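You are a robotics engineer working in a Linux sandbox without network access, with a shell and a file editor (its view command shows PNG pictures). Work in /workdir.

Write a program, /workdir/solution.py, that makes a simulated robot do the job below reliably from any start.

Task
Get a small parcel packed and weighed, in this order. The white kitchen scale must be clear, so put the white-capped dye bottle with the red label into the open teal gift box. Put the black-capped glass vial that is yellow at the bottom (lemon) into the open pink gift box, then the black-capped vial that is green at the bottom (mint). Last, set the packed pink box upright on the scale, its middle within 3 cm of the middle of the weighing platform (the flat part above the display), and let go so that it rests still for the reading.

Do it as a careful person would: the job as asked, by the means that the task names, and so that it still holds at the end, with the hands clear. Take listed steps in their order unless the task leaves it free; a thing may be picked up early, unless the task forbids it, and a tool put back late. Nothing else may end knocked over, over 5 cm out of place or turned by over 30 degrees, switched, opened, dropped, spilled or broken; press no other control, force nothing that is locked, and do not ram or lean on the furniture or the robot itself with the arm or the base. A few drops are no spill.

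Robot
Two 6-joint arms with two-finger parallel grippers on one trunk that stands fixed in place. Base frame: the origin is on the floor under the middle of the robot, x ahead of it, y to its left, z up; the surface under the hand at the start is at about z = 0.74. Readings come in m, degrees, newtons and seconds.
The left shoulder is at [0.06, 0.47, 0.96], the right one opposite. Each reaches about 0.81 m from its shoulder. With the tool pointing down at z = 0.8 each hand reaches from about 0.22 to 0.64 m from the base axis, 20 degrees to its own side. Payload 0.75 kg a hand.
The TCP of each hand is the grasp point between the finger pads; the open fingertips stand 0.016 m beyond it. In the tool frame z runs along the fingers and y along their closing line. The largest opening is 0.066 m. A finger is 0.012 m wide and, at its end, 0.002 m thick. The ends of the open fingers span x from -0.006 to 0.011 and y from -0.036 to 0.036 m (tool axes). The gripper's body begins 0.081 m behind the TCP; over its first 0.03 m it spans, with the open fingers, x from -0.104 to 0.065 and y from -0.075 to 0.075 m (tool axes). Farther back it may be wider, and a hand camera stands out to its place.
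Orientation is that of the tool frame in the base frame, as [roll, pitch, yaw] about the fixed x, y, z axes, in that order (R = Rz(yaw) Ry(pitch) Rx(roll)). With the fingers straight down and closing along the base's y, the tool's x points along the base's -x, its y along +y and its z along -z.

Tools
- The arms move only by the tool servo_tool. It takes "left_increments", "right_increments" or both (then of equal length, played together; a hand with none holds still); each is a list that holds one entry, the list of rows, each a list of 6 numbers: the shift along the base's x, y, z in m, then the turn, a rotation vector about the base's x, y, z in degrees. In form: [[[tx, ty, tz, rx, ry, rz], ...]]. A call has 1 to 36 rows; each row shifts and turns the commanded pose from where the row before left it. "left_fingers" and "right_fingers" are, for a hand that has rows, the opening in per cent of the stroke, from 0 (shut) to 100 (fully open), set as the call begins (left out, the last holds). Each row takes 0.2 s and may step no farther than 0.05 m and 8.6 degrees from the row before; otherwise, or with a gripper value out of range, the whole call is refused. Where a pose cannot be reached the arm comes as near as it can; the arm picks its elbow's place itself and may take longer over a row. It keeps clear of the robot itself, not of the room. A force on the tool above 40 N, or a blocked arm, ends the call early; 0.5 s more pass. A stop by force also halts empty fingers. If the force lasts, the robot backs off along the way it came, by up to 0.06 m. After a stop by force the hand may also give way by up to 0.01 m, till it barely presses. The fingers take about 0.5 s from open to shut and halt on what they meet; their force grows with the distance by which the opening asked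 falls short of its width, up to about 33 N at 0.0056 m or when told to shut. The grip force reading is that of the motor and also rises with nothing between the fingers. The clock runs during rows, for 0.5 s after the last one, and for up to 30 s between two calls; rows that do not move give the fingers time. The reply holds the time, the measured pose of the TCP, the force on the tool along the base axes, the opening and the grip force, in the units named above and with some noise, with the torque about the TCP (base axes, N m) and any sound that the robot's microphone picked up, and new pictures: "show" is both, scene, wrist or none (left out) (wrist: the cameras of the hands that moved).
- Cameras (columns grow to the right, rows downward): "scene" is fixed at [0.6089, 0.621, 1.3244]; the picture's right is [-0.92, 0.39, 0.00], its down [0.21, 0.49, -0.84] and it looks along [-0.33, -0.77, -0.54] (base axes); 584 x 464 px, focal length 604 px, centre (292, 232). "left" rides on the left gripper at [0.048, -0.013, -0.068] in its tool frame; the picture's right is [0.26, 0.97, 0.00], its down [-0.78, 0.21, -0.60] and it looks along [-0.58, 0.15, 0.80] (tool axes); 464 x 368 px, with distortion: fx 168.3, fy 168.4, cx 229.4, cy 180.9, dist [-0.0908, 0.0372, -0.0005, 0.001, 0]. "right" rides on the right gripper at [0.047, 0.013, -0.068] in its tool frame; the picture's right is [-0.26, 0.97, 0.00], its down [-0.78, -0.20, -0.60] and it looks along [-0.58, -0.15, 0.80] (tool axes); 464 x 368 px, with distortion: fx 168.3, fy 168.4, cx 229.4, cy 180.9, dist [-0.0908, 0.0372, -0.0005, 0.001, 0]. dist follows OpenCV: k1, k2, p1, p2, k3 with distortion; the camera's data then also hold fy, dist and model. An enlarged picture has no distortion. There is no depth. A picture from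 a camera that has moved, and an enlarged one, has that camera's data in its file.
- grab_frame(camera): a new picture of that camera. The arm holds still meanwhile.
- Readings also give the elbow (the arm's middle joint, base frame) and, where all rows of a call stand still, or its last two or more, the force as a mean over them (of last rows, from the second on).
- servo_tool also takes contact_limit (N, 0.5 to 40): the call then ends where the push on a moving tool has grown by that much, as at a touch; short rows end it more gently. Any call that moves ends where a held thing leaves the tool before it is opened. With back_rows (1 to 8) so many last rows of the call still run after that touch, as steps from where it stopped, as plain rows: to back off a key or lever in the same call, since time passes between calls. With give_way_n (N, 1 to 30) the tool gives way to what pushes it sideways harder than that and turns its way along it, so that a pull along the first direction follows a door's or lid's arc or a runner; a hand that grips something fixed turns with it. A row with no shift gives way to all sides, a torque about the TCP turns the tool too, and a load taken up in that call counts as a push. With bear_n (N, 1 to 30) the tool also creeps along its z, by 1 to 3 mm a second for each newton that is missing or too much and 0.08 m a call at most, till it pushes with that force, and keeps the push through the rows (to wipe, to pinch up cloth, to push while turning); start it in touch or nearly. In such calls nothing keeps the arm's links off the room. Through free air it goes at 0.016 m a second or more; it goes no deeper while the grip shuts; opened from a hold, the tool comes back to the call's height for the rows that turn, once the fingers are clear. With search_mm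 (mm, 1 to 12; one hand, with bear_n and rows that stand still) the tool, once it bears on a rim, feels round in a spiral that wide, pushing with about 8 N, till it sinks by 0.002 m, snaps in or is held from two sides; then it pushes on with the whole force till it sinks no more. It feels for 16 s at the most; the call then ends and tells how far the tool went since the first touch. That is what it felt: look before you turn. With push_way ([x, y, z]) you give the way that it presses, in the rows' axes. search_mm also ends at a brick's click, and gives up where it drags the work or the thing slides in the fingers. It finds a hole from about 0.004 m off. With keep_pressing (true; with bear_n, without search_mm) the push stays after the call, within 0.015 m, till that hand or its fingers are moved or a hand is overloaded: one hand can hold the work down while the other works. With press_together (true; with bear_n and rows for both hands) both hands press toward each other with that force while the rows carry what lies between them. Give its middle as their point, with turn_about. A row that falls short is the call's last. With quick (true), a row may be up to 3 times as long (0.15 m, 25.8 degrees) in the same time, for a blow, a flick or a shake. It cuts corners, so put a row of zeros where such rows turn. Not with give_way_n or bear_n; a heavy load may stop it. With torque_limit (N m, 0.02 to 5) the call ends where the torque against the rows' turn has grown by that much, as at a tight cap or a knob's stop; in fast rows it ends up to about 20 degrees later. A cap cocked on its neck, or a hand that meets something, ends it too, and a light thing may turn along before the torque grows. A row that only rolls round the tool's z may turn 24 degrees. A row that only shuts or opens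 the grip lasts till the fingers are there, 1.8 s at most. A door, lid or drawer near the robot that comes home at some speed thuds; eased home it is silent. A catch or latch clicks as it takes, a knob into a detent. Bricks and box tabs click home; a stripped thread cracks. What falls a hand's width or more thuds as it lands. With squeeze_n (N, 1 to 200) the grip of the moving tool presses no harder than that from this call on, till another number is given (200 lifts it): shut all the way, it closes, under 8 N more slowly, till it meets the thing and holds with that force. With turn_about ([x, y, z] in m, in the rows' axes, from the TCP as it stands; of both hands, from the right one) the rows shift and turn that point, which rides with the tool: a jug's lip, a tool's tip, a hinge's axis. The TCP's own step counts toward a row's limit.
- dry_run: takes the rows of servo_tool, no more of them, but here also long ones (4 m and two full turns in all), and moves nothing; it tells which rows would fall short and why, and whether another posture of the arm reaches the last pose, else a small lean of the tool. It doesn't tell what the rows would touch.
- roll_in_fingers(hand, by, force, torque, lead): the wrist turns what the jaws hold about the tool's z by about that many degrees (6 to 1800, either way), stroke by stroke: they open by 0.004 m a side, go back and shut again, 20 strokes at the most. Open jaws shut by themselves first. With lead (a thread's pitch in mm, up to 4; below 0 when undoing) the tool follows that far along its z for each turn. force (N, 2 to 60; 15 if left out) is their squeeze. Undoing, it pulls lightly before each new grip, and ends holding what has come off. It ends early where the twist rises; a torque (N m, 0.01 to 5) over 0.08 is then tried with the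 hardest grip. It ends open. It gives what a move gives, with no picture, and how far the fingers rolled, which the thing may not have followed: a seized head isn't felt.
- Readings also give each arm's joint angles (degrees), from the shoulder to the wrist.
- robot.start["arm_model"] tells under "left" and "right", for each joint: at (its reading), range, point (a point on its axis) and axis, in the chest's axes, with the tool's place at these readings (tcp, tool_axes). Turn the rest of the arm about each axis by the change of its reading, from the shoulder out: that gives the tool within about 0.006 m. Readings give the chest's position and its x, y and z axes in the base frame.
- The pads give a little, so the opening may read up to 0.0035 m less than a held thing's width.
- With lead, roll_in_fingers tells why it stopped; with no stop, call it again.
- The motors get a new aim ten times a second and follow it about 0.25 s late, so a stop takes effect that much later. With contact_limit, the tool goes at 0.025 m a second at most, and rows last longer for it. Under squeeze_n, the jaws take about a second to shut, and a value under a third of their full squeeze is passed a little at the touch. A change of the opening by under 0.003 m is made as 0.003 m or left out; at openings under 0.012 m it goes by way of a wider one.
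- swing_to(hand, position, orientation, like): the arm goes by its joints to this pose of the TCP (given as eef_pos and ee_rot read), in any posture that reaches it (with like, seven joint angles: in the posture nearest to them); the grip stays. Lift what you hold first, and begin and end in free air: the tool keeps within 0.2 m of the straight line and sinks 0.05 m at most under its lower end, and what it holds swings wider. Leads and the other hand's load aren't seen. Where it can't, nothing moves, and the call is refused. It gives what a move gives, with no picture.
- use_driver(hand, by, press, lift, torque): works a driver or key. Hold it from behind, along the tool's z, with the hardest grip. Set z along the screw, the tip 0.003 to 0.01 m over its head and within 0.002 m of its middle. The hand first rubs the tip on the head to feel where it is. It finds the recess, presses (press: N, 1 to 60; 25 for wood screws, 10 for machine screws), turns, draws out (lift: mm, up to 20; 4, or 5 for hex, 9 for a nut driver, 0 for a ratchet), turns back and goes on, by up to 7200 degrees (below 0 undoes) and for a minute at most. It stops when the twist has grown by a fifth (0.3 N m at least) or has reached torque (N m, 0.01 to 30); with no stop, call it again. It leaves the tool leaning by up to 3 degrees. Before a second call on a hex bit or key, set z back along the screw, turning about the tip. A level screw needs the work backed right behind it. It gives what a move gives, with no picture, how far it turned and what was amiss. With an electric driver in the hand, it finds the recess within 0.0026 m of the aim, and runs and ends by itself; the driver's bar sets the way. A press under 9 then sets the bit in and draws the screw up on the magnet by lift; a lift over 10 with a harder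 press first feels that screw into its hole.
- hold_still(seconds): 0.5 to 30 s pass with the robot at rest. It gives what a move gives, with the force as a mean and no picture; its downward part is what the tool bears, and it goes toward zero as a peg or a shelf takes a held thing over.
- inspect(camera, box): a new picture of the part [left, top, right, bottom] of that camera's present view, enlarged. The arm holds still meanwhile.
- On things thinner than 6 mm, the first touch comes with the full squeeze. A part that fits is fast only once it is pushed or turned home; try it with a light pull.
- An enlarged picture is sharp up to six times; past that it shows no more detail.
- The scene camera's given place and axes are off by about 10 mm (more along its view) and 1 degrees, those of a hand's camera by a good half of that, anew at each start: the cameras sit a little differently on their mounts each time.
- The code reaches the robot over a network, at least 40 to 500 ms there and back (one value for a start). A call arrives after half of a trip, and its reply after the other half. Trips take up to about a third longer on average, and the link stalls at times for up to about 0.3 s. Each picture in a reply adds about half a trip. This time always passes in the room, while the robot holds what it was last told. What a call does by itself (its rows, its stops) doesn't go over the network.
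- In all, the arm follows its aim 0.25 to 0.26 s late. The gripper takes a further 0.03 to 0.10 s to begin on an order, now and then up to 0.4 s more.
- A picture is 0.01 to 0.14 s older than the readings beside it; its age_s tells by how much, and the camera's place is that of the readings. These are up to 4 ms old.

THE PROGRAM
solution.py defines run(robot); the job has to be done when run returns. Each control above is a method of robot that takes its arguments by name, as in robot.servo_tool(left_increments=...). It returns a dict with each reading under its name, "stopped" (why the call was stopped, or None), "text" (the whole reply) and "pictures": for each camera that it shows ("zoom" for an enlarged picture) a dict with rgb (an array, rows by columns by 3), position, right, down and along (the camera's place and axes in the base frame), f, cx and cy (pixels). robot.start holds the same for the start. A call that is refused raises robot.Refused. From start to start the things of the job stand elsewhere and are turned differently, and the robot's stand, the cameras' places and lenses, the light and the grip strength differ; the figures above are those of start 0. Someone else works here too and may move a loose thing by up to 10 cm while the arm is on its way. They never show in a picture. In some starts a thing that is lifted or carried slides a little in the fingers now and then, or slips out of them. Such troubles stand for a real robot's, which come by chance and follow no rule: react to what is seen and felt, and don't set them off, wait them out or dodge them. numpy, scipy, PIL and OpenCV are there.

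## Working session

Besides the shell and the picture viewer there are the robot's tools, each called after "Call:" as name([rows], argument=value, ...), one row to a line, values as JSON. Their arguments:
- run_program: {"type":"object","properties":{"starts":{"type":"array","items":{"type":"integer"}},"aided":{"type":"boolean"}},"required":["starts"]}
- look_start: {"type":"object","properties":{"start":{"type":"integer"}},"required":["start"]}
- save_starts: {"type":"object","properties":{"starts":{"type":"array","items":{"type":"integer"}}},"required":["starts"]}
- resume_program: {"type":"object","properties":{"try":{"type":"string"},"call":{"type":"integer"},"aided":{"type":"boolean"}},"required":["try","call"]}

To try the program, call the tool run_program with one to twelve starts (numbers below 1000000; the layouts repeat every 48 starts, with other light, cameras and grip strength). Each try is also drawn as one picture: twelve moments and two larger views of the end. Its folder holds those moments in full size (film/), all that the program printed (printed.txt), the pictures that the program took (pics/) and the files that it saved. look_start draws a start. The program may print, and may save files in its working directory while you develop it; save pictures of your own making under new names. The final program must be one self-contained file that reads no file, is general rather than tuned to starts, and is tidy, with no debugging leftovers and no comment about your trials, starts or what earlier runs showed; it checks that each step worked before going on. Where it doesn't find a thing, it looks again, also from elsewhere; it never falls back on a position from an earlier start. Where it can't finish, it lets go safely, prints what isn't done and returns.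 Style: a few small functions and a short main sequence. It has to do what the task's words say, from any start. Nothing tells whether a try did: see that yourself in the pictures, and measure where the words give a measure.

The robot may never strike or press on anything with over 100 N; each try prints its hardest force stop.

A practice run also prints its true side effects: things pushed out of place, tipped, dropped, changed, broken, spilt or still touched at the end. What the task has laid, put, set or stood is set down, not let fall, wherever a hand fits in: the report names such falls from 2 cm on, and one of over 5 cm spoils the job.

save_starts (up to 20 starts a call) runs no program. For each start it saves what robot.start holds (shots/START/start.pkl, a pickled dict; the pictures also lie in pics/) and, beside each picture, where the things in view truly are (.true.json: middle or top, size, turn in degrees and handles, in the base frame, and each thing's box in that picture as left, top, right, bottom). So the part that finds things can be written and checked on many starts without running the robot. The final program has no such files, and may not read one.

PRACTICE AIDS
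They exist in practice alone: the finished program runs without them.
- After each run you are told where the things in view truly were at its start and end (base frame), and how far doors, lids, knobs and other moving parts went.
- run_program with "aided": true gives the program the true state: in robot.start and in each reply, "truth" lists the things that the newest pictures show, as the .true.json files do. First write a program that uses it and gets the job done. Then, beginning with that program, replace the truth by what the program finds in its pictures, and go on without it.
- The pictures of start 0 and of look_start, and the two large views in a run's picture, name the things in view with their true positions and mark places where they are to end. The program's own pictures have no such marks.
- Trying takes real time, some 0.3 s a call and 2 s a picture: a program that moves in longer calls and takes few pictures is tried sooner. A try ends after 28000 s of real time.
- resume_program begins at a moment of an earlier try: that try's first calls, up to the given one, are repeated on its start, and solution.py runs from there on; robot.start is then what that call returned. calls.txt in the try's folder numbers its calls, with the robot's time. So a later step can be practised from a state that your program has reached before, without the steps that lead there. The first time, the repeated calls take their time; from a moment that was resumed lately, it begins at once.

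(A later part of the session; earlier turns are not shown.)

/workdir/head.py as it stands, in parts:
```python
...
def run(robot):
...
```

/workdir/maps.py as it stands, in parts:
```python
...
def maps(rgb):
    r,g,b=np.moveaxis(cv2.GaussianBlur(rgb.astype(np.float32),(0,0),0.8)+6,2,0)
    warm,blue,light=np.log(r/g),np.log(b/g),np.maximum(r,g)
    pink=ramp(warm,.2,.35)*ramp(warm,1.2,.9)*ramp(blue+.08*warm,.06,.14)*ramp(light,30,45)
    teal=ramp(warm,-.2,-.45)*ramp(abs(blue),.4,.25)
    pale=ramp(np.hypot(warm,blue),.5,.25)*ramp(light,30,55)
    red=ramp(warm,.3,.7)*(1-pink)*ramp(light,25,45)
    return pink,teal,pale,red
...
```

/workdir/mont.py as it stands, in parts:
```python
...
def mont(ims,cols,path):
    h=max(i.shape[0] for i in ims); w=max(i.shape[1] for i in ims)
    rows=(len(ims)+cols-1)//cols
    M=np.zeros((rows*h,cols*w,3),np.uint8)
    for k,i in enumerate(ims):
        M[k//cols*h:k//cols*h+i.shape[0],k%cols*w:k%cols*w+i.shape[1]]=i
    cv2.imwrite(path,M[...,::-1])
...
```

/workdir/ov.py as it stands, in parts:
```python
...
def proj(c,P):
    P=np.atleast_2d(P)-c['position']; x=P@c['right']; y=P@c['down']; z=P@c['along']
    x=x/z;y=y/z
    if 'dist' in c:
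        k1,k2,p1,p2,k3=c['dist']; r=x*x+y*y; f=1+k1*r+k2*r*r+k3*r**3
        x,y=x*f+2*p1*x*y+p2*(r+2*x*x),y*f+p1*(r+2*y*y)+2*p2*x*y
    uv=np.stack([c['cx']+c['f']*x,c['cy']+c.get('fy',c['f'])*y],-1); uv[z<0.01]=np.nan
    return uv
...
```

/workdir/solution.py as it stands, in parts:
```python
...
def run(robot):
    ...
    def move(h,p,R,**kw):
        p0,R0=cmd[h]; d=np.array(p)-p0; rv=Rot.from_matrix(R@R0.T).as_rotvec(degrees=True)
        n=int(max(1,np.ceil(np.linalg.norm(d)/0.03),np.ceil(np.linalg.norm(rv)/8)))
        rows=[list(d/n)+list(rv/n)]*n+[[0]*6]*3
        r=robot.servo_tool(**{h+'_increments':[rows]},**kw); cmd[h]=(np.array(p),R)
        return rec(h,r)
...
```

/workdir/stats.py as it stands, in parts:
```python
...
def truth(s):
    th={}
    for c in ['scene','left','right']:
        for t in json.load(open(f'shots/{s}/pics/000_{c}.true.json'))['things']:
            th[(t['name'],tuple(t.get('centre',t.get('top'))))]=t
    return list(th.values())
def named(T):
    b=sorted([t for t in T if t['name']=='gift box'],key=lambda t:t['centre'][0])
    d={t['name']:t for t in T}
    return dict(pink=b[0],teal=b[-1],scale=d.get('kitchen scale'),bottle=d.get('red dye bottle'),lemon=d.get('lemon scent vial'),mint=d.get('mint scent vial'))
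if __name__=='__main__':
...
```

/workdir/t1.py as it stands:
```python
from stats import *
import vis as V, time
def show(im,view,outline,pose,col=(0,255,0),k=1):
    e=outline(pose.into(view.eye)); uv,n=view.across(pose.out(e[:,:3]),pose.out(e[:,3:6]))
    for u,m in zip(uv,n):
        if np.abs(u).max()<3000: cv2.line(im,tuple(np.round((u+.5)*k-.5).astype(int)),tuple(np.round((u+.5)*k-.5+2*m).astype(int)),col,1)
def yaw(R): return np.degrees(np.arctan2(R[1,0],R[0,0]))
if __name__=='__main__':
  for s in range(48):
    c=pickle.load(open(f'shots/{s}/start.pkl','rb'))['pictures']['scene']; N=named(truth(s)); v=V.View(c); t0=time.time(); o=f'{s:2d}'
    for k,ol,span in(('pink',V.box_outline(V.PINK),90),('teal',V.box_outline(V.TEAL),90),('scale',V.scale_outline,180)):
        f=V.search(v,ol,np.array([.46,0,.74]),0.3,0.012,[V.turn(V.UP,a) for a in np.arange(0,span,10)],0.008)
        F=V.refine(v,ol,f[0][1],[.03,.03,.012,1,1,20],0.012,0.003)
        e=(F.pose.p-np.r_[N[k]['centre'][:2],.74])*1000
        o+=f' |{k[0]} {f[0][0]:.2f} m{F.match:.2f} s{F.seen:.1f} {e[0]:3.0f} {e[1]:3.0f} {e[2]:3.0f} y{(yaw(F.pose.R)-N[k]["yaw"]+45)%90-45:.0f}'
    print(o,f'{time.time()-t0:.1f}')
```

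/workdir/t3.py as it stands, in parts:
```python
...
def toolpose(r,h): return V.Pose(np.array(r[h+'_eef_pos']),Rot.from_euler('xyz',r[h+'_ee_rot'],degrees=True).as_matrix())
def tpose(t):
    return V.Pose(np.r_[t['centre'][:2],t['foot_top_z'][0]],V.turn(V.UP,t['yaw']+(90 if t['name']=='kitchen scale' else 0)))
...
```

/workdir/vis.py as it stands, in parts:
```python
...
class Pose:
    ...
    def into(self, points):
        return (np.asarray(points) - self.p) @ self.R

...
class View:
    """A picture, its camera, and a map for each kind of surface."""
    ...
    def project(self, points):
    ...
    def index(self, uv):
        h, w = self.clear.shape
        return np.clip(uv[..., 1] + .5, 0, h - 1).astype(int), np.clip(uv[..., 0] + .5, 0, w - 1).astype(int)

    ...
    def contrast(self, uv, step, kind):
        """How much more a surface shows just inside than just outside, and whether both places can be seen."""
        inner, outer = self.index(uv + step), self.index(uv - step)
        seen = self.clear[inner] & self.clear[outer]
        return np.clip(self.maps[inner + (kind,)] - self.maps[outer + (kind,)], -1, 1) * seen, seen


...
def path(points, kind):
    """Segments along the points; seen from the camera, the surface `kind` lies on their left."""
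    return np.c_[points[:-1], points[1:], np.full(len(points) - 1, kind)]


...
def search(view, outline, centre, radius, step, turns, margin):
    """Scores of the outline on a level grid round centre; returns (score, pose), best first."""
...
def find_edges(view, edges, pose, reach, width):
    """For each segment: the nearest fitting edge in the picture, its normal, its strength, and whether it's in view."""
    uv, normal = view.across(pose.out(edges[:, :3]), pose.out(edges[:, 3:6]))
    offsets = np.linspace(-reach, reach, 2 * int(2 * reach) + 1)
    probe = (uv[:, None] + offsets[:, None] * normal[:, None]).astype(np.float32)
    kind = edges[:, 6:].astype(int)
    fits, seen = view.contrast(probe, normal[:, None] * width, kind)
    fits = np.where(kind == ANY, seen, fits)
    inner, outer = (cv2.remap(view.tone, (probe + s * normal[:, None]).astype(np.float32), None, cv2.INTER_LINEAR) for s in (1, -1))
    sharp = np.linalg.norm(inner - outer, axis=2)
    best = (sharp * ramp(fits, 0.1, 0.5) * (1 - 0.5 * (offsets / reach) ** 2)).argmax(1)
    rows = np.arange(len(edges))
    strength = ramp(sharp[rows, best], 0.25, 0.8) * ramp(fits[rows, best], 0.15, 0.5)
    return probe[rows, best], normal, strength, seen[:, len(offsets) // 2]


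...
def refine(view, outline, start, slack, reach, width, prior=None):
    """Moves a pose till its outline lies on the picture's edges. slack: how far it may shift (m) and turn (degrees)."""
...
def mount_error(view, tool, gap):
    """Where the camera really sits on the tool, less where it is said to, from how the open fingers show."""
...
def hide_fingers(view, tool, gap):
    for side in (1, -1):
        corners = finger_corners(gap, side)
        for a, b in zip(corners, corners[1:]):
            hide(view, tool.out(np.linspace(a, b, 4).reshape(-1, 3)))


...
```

View /workdir/start0/pics/000_scene.png

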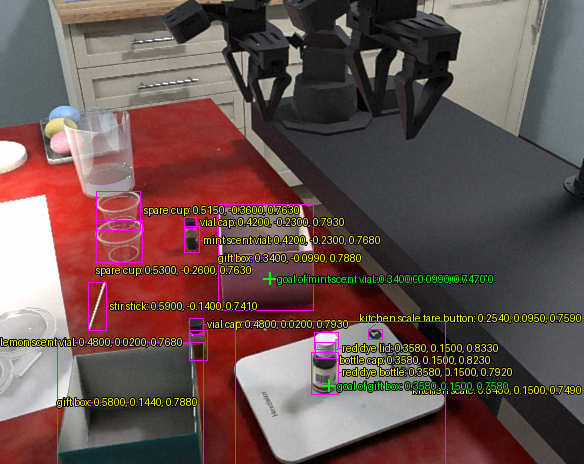

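```bash
cd /workdir && cat > t5.py <<'E'
from t3 import *
ims=[]
for run in('005_start1','005_start9','005_start27'):
  L=pickle.load(open(f'runs/{run}/log.pkl','rb'))
  print([t for t,r in L])
  for t,r in L:
    if t=='zoom': ims.append(cv2.resize(r['pictures']['zoom']['rgb'],None,fx=.6,fy=.6))
print(r['pictures'].keys(), ims[0].shape)
mont(ims,6,'v/w.png')
for s in range(48):
    N=named(truth(s))
    print(s,' '.join(f"{k[:2]}({N[k]['centre'][0]:.2f},{N[k]['centre'][1]:.2f}"+(f",{N[k]['yaw']:.0f})" if k in('pink','teal') else ')') if N[k] else k+'?' for k in N))
E
python3 t5.py
```

```text
['start', 'right', 'left', 'left', 'left', 'left', 'zoom', 'left', 'zoom', 'scene', 'left', 'left', 'left', 'left', 'left', 'left', 'left', 'left', 'zoom', 'left', 'zoom', 'scene', 'left', 'left', 'left', 'left', 'left', 'right', 'right', 'right', 'zoom', 'right', 'zoom', 'scene', 'right', 'right', 'right', 'right', 'right']
['start', 'right', 'left', 'left', 'left', 'left', 'zoom', 'left', 'zoom', 'scene', 'left', 'left', 'left', 'left', 'left', 'left', 'left', 'left', 'zoom', 'left', 'zoom', 'scene', 'left', 'left', 'left', 'left', 'left', 'right', 'right', 'right', 'zoom', 'right', 'zoom', 'scene', 'right', 'right', 'right', 'right', 'right']
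['start', 'right', 'left', 'left', 'left', 'left', 'zoom', 'left', 'zoom', 'scene', 'left', 'left', 'left', 'left', 'left', 'left', 'left', 'left', 'zoom', 'left', 'zoom', 'scene', 'left', 'left', 'left', 'left', 'left', 'right', 'right', 'right', 'zoom', 'right', 'zoom', 'scene', 'right', 'right', 'right', 'right', 'right']
dict_keys(['right']) (224, 278, 3)
0 pi(0.34,-0.10,73) te(0.58,0.14,-103) sc(0.34,0.15) bo(0.36,0.15) le(0.48,0.02) mi(0.42,-0.23)
1 pi(0.33,-0.12,-96) te(0.56,0.24,-14) sc(0.34,0.15) bo(0.36,0.15) le(0.48,0.02) mi(0.42,-0.23)
2 pi(0.29,-0.13,102) te(0.54,0.25,1) sc(0.34,0.15) bo(0.36,0.15) le(0.48,0.02) mi(0.42,-0.23)
3 pi(0.33,-0.02,-8) te(0.55,0.21,-15) sc(0.34,0.15) bo(0.36,0.15) le(0.48,0.02) mi(0.42,-0.23)
4 pi(0.35,-0.11,31) te(0.57,0.25,65) sc(0.34,0.15) bo(0.36,0.15) le(0.48,0.02) mi(0.42,-0.23)
5 pi(0.36,-0.09,48) te(0.57,0.24,72) sc(0.34,0.15) bo(0.36,0.15) le(0.48,0.02) mi(0.42,-0.23)
6 pi(0.39,0.01,-149) te(0.61,0.22,0) sc(0.39,0.20) bo(0.41,0.20) le(0.53,0.07) mi(0.47,-0.18)
7 pi(0.28,-0.13,95) te(0.49,0.17,3) sc(0.29,0.15) bo(0.31,0.15) le(0.43,0.02) mi(0.37,-0.23)
8 pi(0.31,-0.08,113) te(0.52,0.25,-38) sc(0.29,0.15) bo(0.31,0.15) le(0.43,0.02) mi(0.37,-0.23)
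9 pi(0.34,-0.06,141) te(0.64,0.15,1) sc(0.34,0.15) bo(0.36,0.15) le(0.48,0.02) mi(0.42,-0.23)
10 pi(0.37,-0.05,96) te(0.68,0.15,173) sc(0.34,0.15) bo(0.36,0.15) le(0.48,0.02) mi(0.42,-0.23)
11 pi(0.37,-0.11,-71) te(0.63,0.16,56) sc(0.39,0.10) bo(0.41,0.10) le(0.53,-0.03) mi(0.47,-0.28)
12 pi(0.33,-0.04,137) te(0.64,0.19,-83) sc(0.34,0.20) bo(0.36,0.20) le(0.48,0.07) mi(0.42,-0.18)
13 pi(0.31,-0.06,134) te(0.55,0.20,-107) sc(0.34,0.15) bo(0.36,0.15) le(0.48,0.02) mi(0.42,-0.23)
14 pi(0.31,-0.08,8) te(0.56,0.24,128) sc(0.34,0.15) bo(0.36,0.15) le(0.48,0.02) mi(0.42,-0.23)
15 pi(0.38,-0.05,122) te(0.61,0.27,60) sc(0.39,0.15) bo(0.41,0.15) le(0.53,0.02) mi(0.47,-0.23)
16 pi(0.40,-0.11,-2) te(0.58,0.14,92) sc(0.39,0.15) bo(0.41,0.15) le(0.53,0.02) mi(0.47,-0.23)
17 pi(0.35,0.01,-22) te(0.57,0.27,-100) sc(0.34,0.20) bo(0.36,0.20) le(0.48,0.07) mi(0.42,-0.18)
18 pi(0.39,-0.14,-95) te(0.56,0.20,122) sc(0.34,0.15) bo(0.36,0.15) le(0.48,0.02) mi(0.42,-0.23)
19 pi(0.38,-0.09,164) te(0.62,0.17,177) sc(0.39,0.10) bo(0.41,0.10) le(0.53,-0.03) mi(0.47,-0.28)
20 pi(0.39,-0.09,162) te(0.54,0.22,94) sc(0.34,0.15) bo(0.36,0.15) le(0.48,0.02) mi(0.42,-0.23)
21 pi(0.27,-0.12,-101) te(0.55,0.20,107) sc(0.34,0.10) bo(0.36,0.10) le(0.48,-0.03) mi(0.42,-0.28)
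22 pi(0.30,-0.03,-7) te(0.60,0.30,-1) sc(0.34,0.20) bo(0.36,0.20) le(0.48,0.07) mi(0.42,-0.18)
23 pi(0.30,-0.12,-109) te(0.60,0.14,-88) sc(0.34,0.15) bo(0.36,0.15) le(0.48,0.02) mi(0.42,-0.23)
24 pi(0.37,-0.16,-15) te(0.54,0.18,-178) sc(0.34,0.10) bo(0.36,0.10) le(0.48,-0.03) mi(0.42,-0.28)
25 pi(0.35,-0.07,159) te(0.59,0.24,85) sc(0.34,0.15) bo(0.36,0.15) le(0.48,0.02) mi(0.42,-0.23)
26 pi(0.35,-0.12,-158) te(0.57,0.24,-60) sc(0.34,0.15) bo(0.36,0.15) le(0.48,0.02) mi(0.42,-0.23)
27 pi(0.32,-0.05,101) te(0.56,0.19,-33) sc(0.34,0.15) bo(0.36,0.15) le(0.48,0.02) mi(0.42,-0.23)
28 pi(0.32,-0.13,-74) te(0.61,0.20,104) sc(0.39,0.15) bo(0.41,0.15) le(0.53,0.02) mi(0.47,-0.23)
29 pi(0.28,-0.10,91) te(0.56,0.16,-161) sc(0.34,0.15) bo(0.36,0.15) le(0.48,0.02) mi(0.42,-0.23)
30 pi(0.34,-0.08,53) te(0.56,0.21,-62) sc(0.34,0.15) bo(0.36,0.15) le(0.48,0.02) mi(0.42,-0.23)
31 pi(0.32,-0.06,-10) te(0.59,0.19,-94) sc(0.34,0.20) bo(0.36,0.20) le(0.48,0.07) mi(0.42,-0.18)
32 pi(0.31,-0.10,-60) te(0.56,0.19,70) sc(0.34,0.15) bo(0.36,0.15) le(0.48,0.02) mi(0.42,-0.23)
33 pi(0.27,-0.12,-148) te(0.56,0.17,-77) sc(0.34,0.15) bo(0.36,0.15) le(0.48,0.02) mi(0.42,-0.23)
34 pi(0.29,-0.11,-104) te(0.58,0.16,133) sc(0.34,0.10) bo(0.36,0.10) le(0.48,-0.03) mi(0.42,-0.28)
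35 pi(0.28,-0.10,121) te(0.53,0.15,171) sc(0.29,0.15) bo(0.31,0.15) le(0.43,0.02) mi(0.37,-0.23)
36 pi(0.33,-0.02,-91) te(0.68,0.14,-89) sc(0.34,0.15) bo(0.36,0.15) le(0.48,0.02) mi(0.42,-0.23)
37 pi(0.27,-0.09,32) te(0.53,0.17,93) sc(0.34,0.15) bo(0.36,0.15) le(0.48,0.02) mi(0.42,-0.23)
38 pi(0.34,-0.17,164) te(0.61,0.15,11) sc(0.39,0.10) bo(0.41,0.10) le(0.53,-0.03) mi(0.47,-0.28)
39 pi(0.29,-0.06,-18) te(0.50,0.15,-11) sc(0.29,0.15) bo(0.31,0.15) le(0.43,0.02) mi(0.37,-0.23)
40 pi(0.32,-0.13,-168) te(0.51,0.25,-51) sc(0.29,0.15) bo(0.31,0.15) le(0.43,0.02) mi(0.37,-0.23)
41 pi(0.27,-0.11,-105) te(0.59,0.11,80) sc(0.34,0.10) bo(0.36,0.10) le(0.48,-0.03) mi(0.42,-0.28)
42 pi(0.32,-0.03,92) te(0.55,0.21,169) sc(0.34,0.15) bo(0.36,0.15) le(0.48,0.02) mi(0.42,-0.23)
43 pi(0.35,-0.07,-89) te(0.54,0.25,-13) sc(0.29,0.20) bo(0.31,0.20) le(0.43,0.07) mi(0.37,-0.18)
44 pi(0.40,-0.17,-66) te(0.63,0.13,76) sc(0.39,0.10) bo(0.41,0.10) le(0.53,-0.03) mi(0.47,-0.28)
45 pi(0.34,-0.13,-84) te(0.62,0.11,125) sc(0.39,0.10) bo(0.41,0.10) le(0.53,-0.03) mi(0.47,-0.28)
46 pi(0.29,-0.11,46) te(0.52,0.11,169) sc(0.29,0.10) bo(0.31,0.10) le(0.43,-0.03) mi(0.37,-0.28)
47 pi(0.28,-0.10,-110) te(0.56,0.18,153) sc(0.34,0.15) bo(0.36,0.15) le(0.48,0.02) mi(0.42,-0.23)
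```

View /workdir/v/w.png

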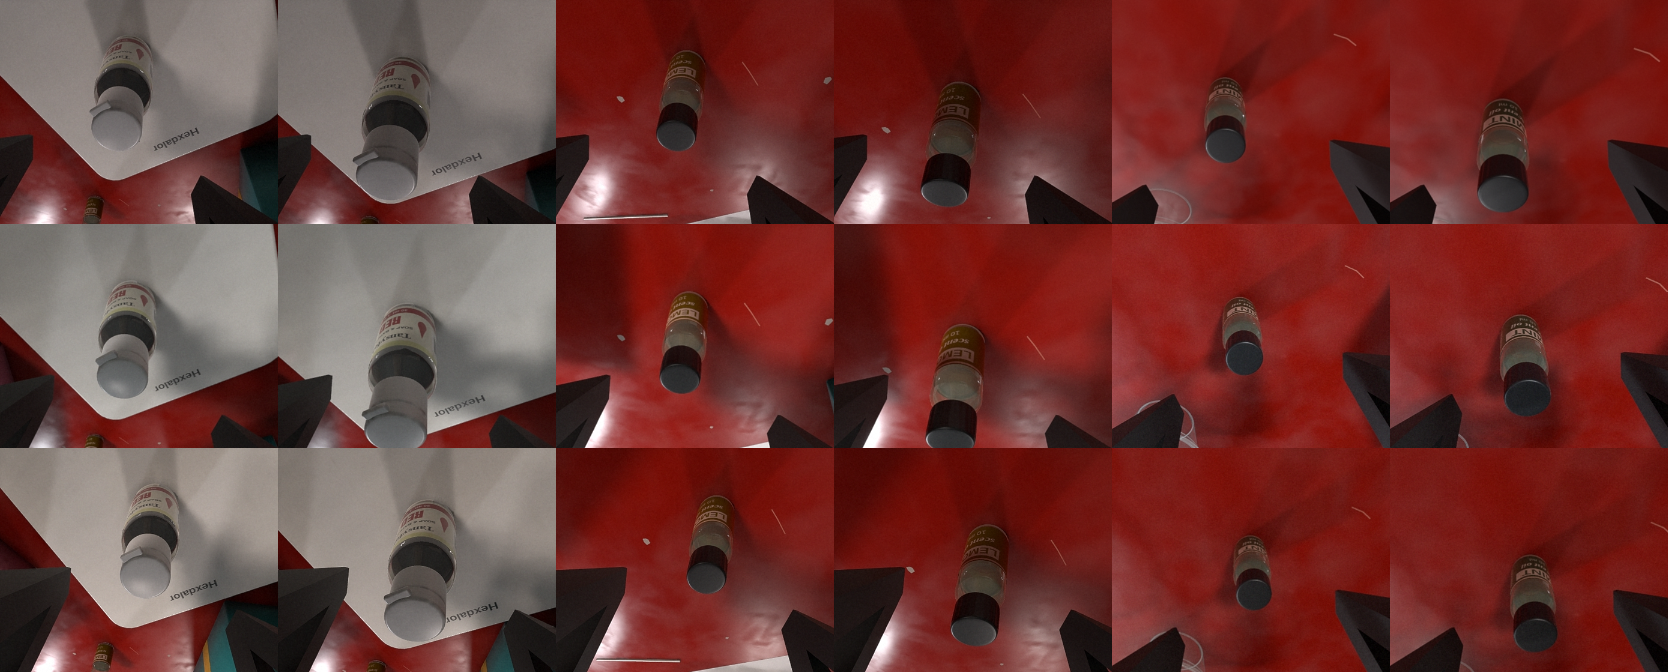

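```bash
cd /workdir && cat > t6.py <<'E'
from t3 import *
d=pickle.load(open('shots/0/start.pkl','rb'))
print([k for k in d]); 
for s in (0,6,7):
    d=pickle.load(open(f'shots/{s}/start.pkl','rb'))
    print(d['chest position'], d['left_eef_pos'], d['right_eef_pos'], d['left_ee_rot'])
print(d['arm_model']['left'])
ims=[]
for s in (0,6,7,21,33,46):
    d=pickle.load(open(f'shots/{s}/start.pkl','rb')); c=d['pictures']['scene']; im=(255*(c['rgb']/255)**.6).astype(np.uint8)
    for x,z,col in((.18,.83,(0,255,0)),(.18,.74,(0,255,255))):
        uv=proj(c,np.linspace([x,-.5,z],[x,.5,z],21))
        for u in uv:
            if np.isfinite(u).all(): cv2.circle(im,tuple(np.round(u).astype(int)),2,col,-1)
    ims.append(im)
mont(ims,3,'v/w.png')
E
python3 t6.py
```

```text
['stopped', 'text', 't', 'left_eef_pos', 'left_ee_rot', 'left_ft_force', 'left_torque', 'left_finger_gap', 'left_grasp_force', 'left_joint angles', 'left_elbow', 'right_eef_pos', 'right_ee_rot', 'right_ft_force', 'right_torque', 'right_finger_gap', 'right_grasp_force', 'right_joint angles', 'right_elbow', 'chest position', 'chest axes', 'pictures', 'arm_model']
[-0.0001, -0.0001, 0.9599] [0.2693, 0.1075, 1.0814] [0.33, -0.1283, 1.0229] [179.4, -0.3, 179.9]
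[-0.0, -0.0001, 0.9601] [0.3006, 0.1876, 1.1143] [0.2823, -0.0668, 1.0708] [179.5, -0.3, 179.9]
[-0.0, 0.0, 0.9601] [0.2672, 0.1118, 1.0947] [0.2695, -0.1083, 1.0919] [179.3, -0.4, 179.9]
{'at': [59.91, 12.12, 0.0, 67.57, 0.05, 101.09, 59.76], 'range': [[-175.0, 175.0], [-104.0, 70.0], [0.0, 0.0], [2.0, 178.0], [-175.0, 175.0], [-105.0, 126.0], [-175.0, 175.0]], 'point': [[0.06, 0.47, -0.0481], [0.06, 0.47, 0.0], [0.06, 0.47, 0.0], [0.1208, 0.3651, 0.2808], [0.2194, 0.1949, 0.3166], [0.2688, 0.1097, 0.3345], [0.268, 0.1109, 0.2297]], 'axis': [[0.0, 0.0, -1.0], [0.8652, 0.5014, 0.0], [0.0, 0.0, 0.0], [0.8652, 0.5014, 0.0], [-0.4933, 0.8513, -0.1789], [0.8653, 0.5013, -0.0008], [0.0076, -0.0115, 0.9999]], 'slides': [False, False, False, False, False, False, False], 'tcp': [0.2673, 0.112, 0.1347], 'tool_axes': [[-1.0, 0.0019, 0.0068], [0.002, 0.9999, 0.0114], [-0.0068, 0.0115, -0.9999]]}
```

View /workdir/v/w.png

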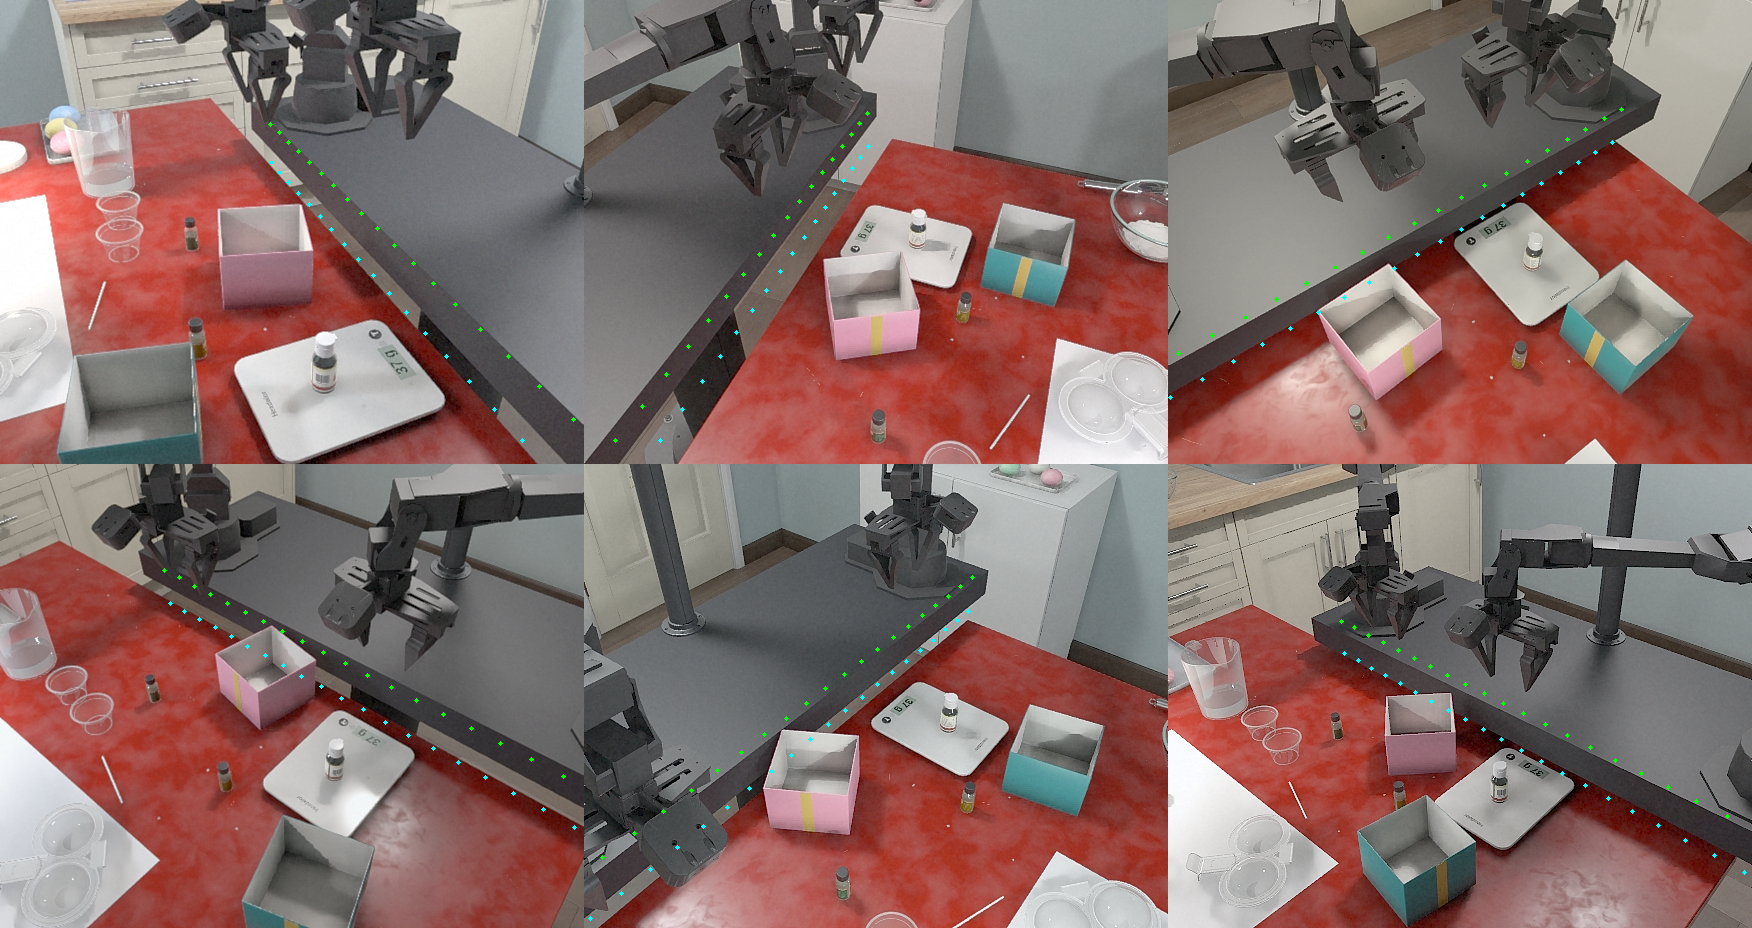

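```bash
cd /workdir && cat > t7.py <<'E'
from t3 import *
ims=[]
for run in('005_start1','005_start9','005_start27'):
  L=pickle.load(open(f'runs/{run}/log.pkl','rb')); st=L[0][1]; M={}
  for h in('left','right'): M[h],m=V.mount_error(V.View(st['pictures'][h]),toolpose(st,h),.066)
  N=named(truth(int(run.split('start')[1]))); k=0
  for i,(t,r) in enumerate(L):
    if t=='zoom':
        h,q=L[i-1]; T=toolpose(q,h); v=V.View(r['pictures']['zoom'],T.R@M[h]); V.hide_fingers(v,T,.066)
        name=['bottle','lemon','mint'][k//2]; k+=1; ol=V.bottle_outline if name=='bottle' else V.vial_outline; P=tpose(N[name])
        f=V.search(v,ol,P.p,.03,.002,[np.eye(3)],.002)[0]
        F=V.refine(v,ol,f[1],[.02,.02,.006,3,3,1],.003,.001)
        e=F.pose.into(v.eye); a=np.arctan2(e[1],e[0])+np.linspace(-.9,.9,9); o=''
        R=.0155 if name=='bottle' else .0105
        for rr,hs in ((R,(.003,.005,.007,.009)),(R,(.013,.016,.019)),(R,(.027,.030,.033)),(.0115 if name=='bottle' else .009,(.062,.066,.07) if name=='bottle' else (.05,.053,.056))):
            pts=np.array([[rr*np.cos(x),rr*np.sin(x),z] for x in a for z in hs]); c=np.median(v.tone[v.index(v.project(F.pose.out(pts)))]**2,0)
            o+=f' | w{np.log(c[0]/c[1]):5.2f} b{np.log(c[2]/c[1]):5.2f} L{c.max():4.0f}'
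        print(f'{name:6s}',o)
# scale side, from scene zooms
L=pickle.load(open('runs/004_start2/log.pkl','rb')); print([t for t,r in L])
for t,r in L:
    if t in('zoom','szoom'): ims.append(r['pictures']['zoom']['rgb'])
mont(ims[:6],3,'v/w.png')
E
python3 t7.py
```

```text
bottle  | w 0.19 b-0.04 L  90 | w 0.12 b-0.09 L 101 | w 0.09 b-0.08 L 105 | w 0.07 b-0.03 L  95
bottle  | w 0.16 b-0.08 L  81 | w 0.11 b-0.06 L  93 | w 0.10 b-0.08 L  93 | w 0.09 b-0.04 L  77
lemon   | w 0.65 b-1.14 L  60 | w 0.60 b-1.07 L  65 | w 0.46 b-0.23 L  70 | w 0.80 b 0.01 L  31
lemon   | w 0.61 b-1.27 L  50 | w 0.85 b-1.00 L  55 | w 0.40 b-0.21 L  57 | w 0.74 b-0.08 L  25
mint    | w 0.74 b-0.32 L  70 | w 0.60 b-0.20 L  88 | w 0.50 b-0.17 L  95 | w 0.71 b-0.02 L  44
mint    | w 0.62 b-0.35 L  62 | w 0.44 b-0.21 L  73 | w 0.46 b-0.19 L  86 | w 0.74 b 0.01 L  36
bottle  | w 0.12 b-0.05 L 106 | w 0.06 b-0.09 L 120 | w 0.04 b-0.09 L 128 | w 0.04 b-0.05 L 111
bottle  | w 0.15 b-0.05 L 103 | w 0.06 b-0.09 L 119 | w 0.05 b-0.10 L 119 | w 0.07 b-0.03 L  97
lemon   | w 0.49 b-1.14 L  81 | w 0.45 b-0.93 L 101 | w 0.32 b-0.23 L  94 | w 0.63 b-0.02 L  37
lemon   | w 0.54 b-1.34 L  75 | w 0.55 b-1.49 L  70 | w 0.24 b-0.19 L  80 | w 0.56 b-0.06 L  33
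mint    | w 0.67 b-0.29 L  87 | w 0.44 b-0.19 L  98 | w 0.45 b-0.15 L 108 | w 0.69 b 0.03 L  55
mint    | w 0.60 b-0.34 L  76 | w 0.42 b-0.25 L  87 | w 0.41 b-0.15 L 100 | w 0.63 b 0.10 L  44
bottle  | w 0.24 b-0.07 L 118 | w 0.14 b-0.09 L 128 | w 0.08 b-0.09 L 136 | w 0.08 b-0.05 L 124
bottle  | w 0.17 b-0.06 L 106 | w 0.12 b-0.11 L 118 | w 0.08 b-0.10 L 118 | w 0.09 b-0.06 L  92
lemon   | w 0.56 b-1.45 L  67 | w 0.52 b-0.73 L  93 | w 0.43 b-0.28 L  86 | w 0.69 b-0.09 L  35
lemon   | w 0.62 b-1.05 L  63 | w 0.73 b-1.15 L  67 | w 0.31 b-0.21 L  66 | w 0.71 b-0.10 L  29
mint    | w 0.69 b-0.34 L  69 | w 0.44 b-0.24 L  82 | w 0.46 b-0.20 L  92 | w 0.75 b-0.03 L  44
mint    | w 0.67 b-0.35 L  64 | w 0.51 b-0.31 L  76 | w 0.43 b-0.21 L  82 | w 0.75 b-0.01 L  36
['start', 'right', 'left', 'zoom', 'left', 'left', 'left', 'left', 'left', 'left', 'left', 'left', 'left', 'zoom', 'left', 'right', 'right', 'right', 'right', 'right', 'right', 'right']
```

View /workdir/v/w.png

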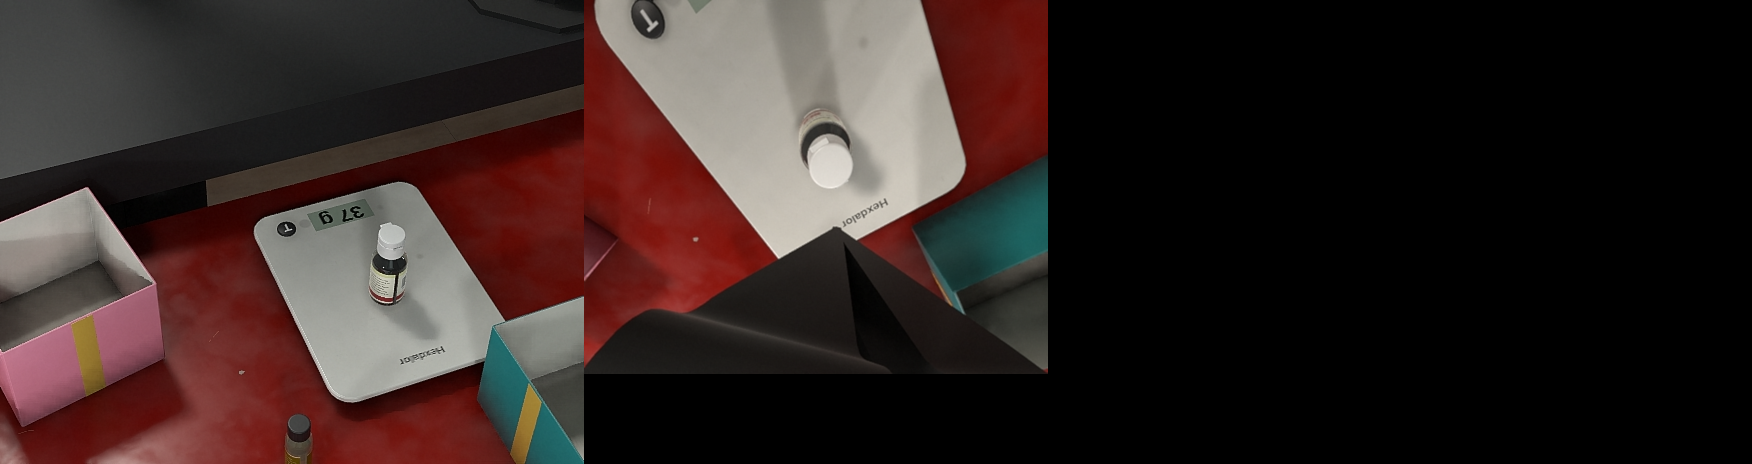

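```bash
cd /workdir && cat > final.py <<'E'
"""Packs a parcel and sets it on the kitchen scale.

Things are found by fitting their outlines to the edges in a picture. Each of them is then moved in the
same way: plan a grip and a place with room for the hand, close in by eye, carry, set down by touch, check.
"""
from dataclasses import dataclass

import cv2
import numpy as np
from scipy.spatial.transform import Rotation

UP = np.array([0.0, 0.0, 1.0])
TABLE = 0.74
WORK_MIDDLE, WORK_RADIUS = np.array([0.46, 0.0, TABLE]), 0.42
STAND_FRONT, STAND_TOP = 0.18, 0.83
TRAVEL_HEIGHT = 0.94
TRIES = 6

STROKE = 0.066
ARM_LENGTH, HAND_LENGTH, FULL_STRETCH = 0.606, 0.2, 0.578
PAD = np.array([0.003, 0.0, 0.006])
LENS = np.array([0.048, 0.0, -0.068])
# A finger's cross-sections in the tool frame: z, lowest x, highest x, thickness.
FINGER = np.array([[16, -2, 8, 3], [-20, -16, 16, 18], [-32, -21, 18, 21], [-46, -28, 27, 23], [-68, -24, 20, 23]]) / 1000
# Opposite corners of the rail, the top plate, the camera and the housing.
HAND_BLOCKS = np.array([[[-25, -75, -70], [15, 75, -70]], [[-35, -50, -92], [30, 50, -92]],
                        [[39, -25, -90], [62, 25, -70]], [[-102, -21, -95], [-62, 21, -95]]]) / 1000

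PINK, TEAL, PALE, WHITE, DARK, GLASS, ANY = range(7)


class Setback(Exception):
    """Something went wrong that a new try may put right."""


class Impasse(Exception):
    """The job can't go on."""


# ---------------------------------------------------------------- geometry

def turn(axis, degrees):
    return Rotation.from_rotvec(np.multiply(axis, degrees), degrees=True).as_matrix()


def twist(start, end):
    """The rotation vector, in degrees, that turns one orientation into another."""
    return Rotation.from_matrix(end @ start.T).as_rotvec(degrees=True)


def length(v):
    return np.linalg.norm(v, axis=-1)


def unit(v):
    return v / (length(v)[..., None] + 1e-12)


def level(v):
    return v * [1.0, 1.0, 0.0]


def bearing(v):
    return np.degrees(np.arctan2(v[..., 1], v[..., 0]))


def ramp(v, zero, one):
    return np.clip((v - zero) / (one - zero), 0, 1)


def grid(low, high, step):
    ticks = [np.linspace(a, b, int(np.ceil(abs(b - a) / step - 1e-6)) + 1) for a, b in zip(low, high)]
    return np.stack(np.meshgrid(*ticks), -1).reshape(-1, 3)


def ring(radius, height, angles):
    angles = np.asarray(angles, float)
    return np.c_[radius * np.cos(angles), radius * np.sin(angles), np.full(len(angles), height)]


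def tool_axes(heading, tilt):
    """Fingers down with a level closing line, leaning by tilt toward the heading."""
    return turn(UP, heading) @ turn([0, -1, 0], tilt) @ np.diag([-1.0, 1.0, -1.0])


@dataclass
class Pose:
    p: np.ndarray
    R: np.ndarray

    def out(self, points):
        return np.asarray(points) @ self.R.T + self.p

    def into(self, points):
        return (np.asarray(points) - self.p) @ self.R

    def __mul__(self, other):
        return Pose(self.out(other.p), self.R @ other.R)

    def inverse(self):
        return Pose(-self.p @ self.R, self.R.T)

    def shifted(self, by):
        return Pose(self.p + by, self.R)


# ---------------------------------------------------------------- pictures

class View:
    """A picture with its corrected camera, and a map for each kind of surface."""

    def __init__(self, picture, correction):
        self.picture = picture
        self.eye = correction.out(picture["position"])
        self.axes = np.array([picture["right"], picture["down"], picture["along"]]) @ correction.R.T
        self.rgb = cv2.GaussianBlur(picture["rgb"].astype(np.float32), (0, 0), 0.8) + 6
        r, g, b = np.moveaxis(self.rgb, 2, 0)
        warm, blue, light = np.log(r / g), np.log(b / g), np.maximum(r, g)
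        pink = ramp(warm, .2, .35) * ramp(warm, 1.2, .9) * ramp(blue + .08 * warm, .06, .14) * ramp(light, 30, 45)
        teal = ramp(warm, -.2, -.45) * ramp(abs(blue), .4, .25)
        grey = ramp(np.hypot(warm, blue), .5, .25)
        self.tone = np.sqrt(self.rgb)
        self.maps = np.stack([pink - teal, teal - pink, grey * ramp(light, 25, 45), grey * ramp(light, 60, 100),
                              -1.5 * np.log(light), -1.5 * np.log(np.maximum(r - .8 * g, 0) + 12), np.log(g)], -1)
        self.clear = np.zeros(r.shape, np.uint8)
        self.uncover()

    def uncover(self):
        self.clear[2:-2, 2:-2] = 1

    def cover(self, points):
        """Marks what lies behind the hull of these points as hidden."""
        points = points[unit(points - self.eye) @ self.axes[2] > 0.35]
        if len(points) > 2:
            hull = cv2.convexHull(self.project(points).astype(np.int32))
            cv2.fillConvexPoly(self.clear, hull, 0)
            cv2.polylines(self.clear, [hull], True, 0, 5)

    def project(self, points):
        c = self.picture
        q = (np.asarray(points) - self.eye) @ self.axes.T
        x, y = np.moveaxis(np.clip(q[..., :2] / np.maximum(q[..., 2:], 1e-4), -4, 4), -1, 0)
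        if "dist" in c:
            k1, k2, p1, p2, _ = c["dist"]
            rr = x * x + y * y
            k = 1 + rr * (k1 + rr * k2)
            x, y = x * k + 2 * p1 * x * y + p2 * (rr + 2 * x * x), y * k + p1 * (rr + 2 * y * y) + 2 * p2 * x * y
        return np.stack([c["cx"] + c["f"] * x, c["cy"] + c.get("fy", c["f"]) * y], -1) - 0.5

    def pixels_per_metre(self, point):
        return self.picture["f"] / max((point - self.eye) @ self.axes[2], 0.6 * length(point - self.eye))

    def index(self, uv):
        h, w = self.clear.shape
        return np.clip(uv[..., 1] + .5, 0, h - 1).astype(int), np.clip(uv[..., 0] + .5, 0, w - 1).astype(int)

    def colour(self, points):
        """The median red, green and blue of those points that can be seen, or None."""
        at = self.index(self.project(points))
        seen = self.clear[at] > 0
        return np.median(self.rgb[at][seen], 0) if seen.mean() > 0.3 else None

    def across(self, edges, pose):
        """Middles of the projected segments, and unit normals toward the surface that they bound."""
        a, b = self.project(pose.out(edges[:, :3])), self.project(pose.out(edges[:, 3:6]))
        along = unit(b - a)
        return (a + b) / 2, np.stack([along[..., 1], -along[..., 0]], -1)

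    def contrast(self, uv, step, kind):
        """How much more a surface shows just inside than just outside, and whether both places can be seen."""
        inner, outer = self.index(uv + step), self.index(uv - step)
        seen = self.clear[inner] & self.clear[outer]
        more = np.clip(self.maps[inner + (kind,)] - self.maps[outer + (kind,)], -1, 1) * seen
        return np.where(kind == ANY, abs(more), more), seen


def path(points, kind):
    """Segments along the points; seen from the camera, the surface `kind` lies on their left."""
    return np.c_[points[:-1], points[1:], np.full(len(points) - 1, kind)]


def line(a, b, kind, n):
    return path(np.linspace(a, b, n + 1), kind)


def best_place(view, edges, places, R, margin):
    """The score and the pose of the place at which these edges agree best with the picture."""
    uv, normal = view.across(edges, Pose(places[:, None], R))
    width = max(margin * view.pixels_per_metre(places.mean(0)), 1.5)
    contrast, seen = view.contrast(uv, normal * width, edges[:, 6].astype(int))
    score = contrast.sum(1) / (0.5 * seen.sum(1) + 0.5 * len(edges))
    return score.max(), Pose(places[score.argmax()], R)


def find_edges(view, edges, pose, reach, width):
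    """For each segment: the nearest fitting edge in the picture, its normal, its strength, and whether it's in view."""
    uv, normal = view.across(edges, pose)
    offsets = np.linspace(-reach, reach, 2 * int(2 * reach) + 1)
    probe = uv[:, None] + offsets[:, None] * normal[:, None]
    kind = edges[:, 6:].astype(int)
    fits, seen = view.contrast(probe, normal[:, None] * width, kind)
    fits = np.where(kind == ANY, seen, fits)
    inner, outer = (cv2.remap(view.tone, (probe + side * normal[:, None]).astype(np.float32), None, cv2.INTER_LINEAR)
                    for side in (1, -1))
    sharp = length(inner - outer)
    best = np.arange(len(edges)), (sharp * ramp(fits, 0.1, 0.5) * (1 - 0.5 * (offsets / reach) ** 2)).argmax(1)
    return probe[best], normal, ramp(sharp[best], 0.25, 0.8) * ramp(fits[best], 0.15, 0.5), seen[:, len(offsets) // 2]


@dataclass
class Fit:
    pose: Pose
    match: float
    seen: float
    spread: np.ndarray

    @property
    def worth(self):
        return self.match * np.sqrt(self.seen)


def refine(view, outline, start, slack, reach):
    """Moves a pose till the outline lies on the picture's edges. slack: likely shifts (m) and turns (degrees)."""
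    def moved(x):
        return Pose(start.p + x[:3] * slack[:3], turn(x[3:], slack[3:]) @ start.R)

    x, zoom = np.zeros(6), view.pixels_per_metre(start.p)
    for span in np.geomspace(max(reach * zoom, 3.0), 2.5, 6):
        edges = outline(moved(x).into(view.eye))
        target, normal, strength, seen = find_edges(view, edges, moved(x), span, max(0.3 * reach * zoom, 2.0))
        for _ in range(3):
            miss, *nudged = (((target - view.across(edges, moved(x + d))[0]) * normal).sum(1)
                             for d in 1e-3 * np.eye(7, 6, -1))
            slope = (miss - nudged) / 1e-3
            weighted = slope * strength / (1 + (miss / (0.35 * span)) ** 2) ** 2 / (0.6 * span) ** 2
            doubt = np.linalg.inv(weighted @ slope.T + np.eye(6))
            x = x + doubt @ (weighted @ miss - x)
    match = (strength * seen * ramp(abs(miss), 2.0, 1.0)).sum() / max(seen.sum(), 1)
    return Fit(moved(x), match, seen.mean(), np.sqrt(np.diag(doubt)) * slack)


# ---------------------------------------------------------------- things

class Thing:
    """A thing's frame has its origin in the middle of its foot. pose is where it was last seen."""
    pose = None
    margin = 0.008

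    def __init__(self, name):
        self.name = name

    def inset(self, points):
        """How far inside the thing's footprint the points lie."""
        beyond = abs(self.pose.into(points)[..., :2]) - self.half
        return -length(np.maximum(beyond, 0)) - np.minimum(beyond.max(-1), 0)

    def distance(self, points):
        above = self.pose.into(points)[..., 2] - self.height
        return np.hypot(self.aside(points), np.maximum(above, 0))

    def aside(self, points):
        return np.maximum(-self.inset(points), 0)

    def looks_right(self, view, fit):
        return fit.match > 0.4 and fit.seen > 0.25


class Scale(Thing):
    """Its x axis points away from the display."""
    half, height = np.array([0.11, 0.085]), 0.018
    pan = np.array([0.018, 0.0, 0.018])
    stances = [Pose(np.zeros(3), turn(UP, a)) for a in range(0, 360, 10)]

    def outline(self, eye):
        (x, y), z, c = self.half, self.height, 0.015
        sides = [([x, c - y], [x, y - c]), ([x - c, y], [c - x, y]), ([-x, y - c], [-x, c - y]), ([c - x, -y], [x - c, -y])]
        facing = np.array([eye[0] - x, eye[1] - y, -eye[0] - x, -eye[1] - y]) > 0
        rim = [line([*a, z - 0.005 * near], [*b, z - 0.005 * near], WHITE, 14) for (a, b), near in zip(sides, facing)]
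        button = path(ring(0.009, z, np.linspace(0, 2 * np.pi, 11)) + [-0.086, -0.055, 0], DARK)
        display = [line([-0.074, -0.027, z], [-0.074, 0.027, z], DARK, 5), line([-0.097, 0.027, z], [-0.097, -0.027, z], DARK, 5)]
        return np.vstack(rim + display + [button])

    def spots(self):
        return self.pose.out([self.pan]), 0.0

    def bears(self, box):
        """Whether the box stands upright on the middle of the platform."""
        miss = box.pose.p - self.pose.out(self.pan)
        return length(level(miss)) < 0.015 and abs(miss[2]) < 0.012 and box.pose.R[2, 2] > 0.99


class Box(Thing):
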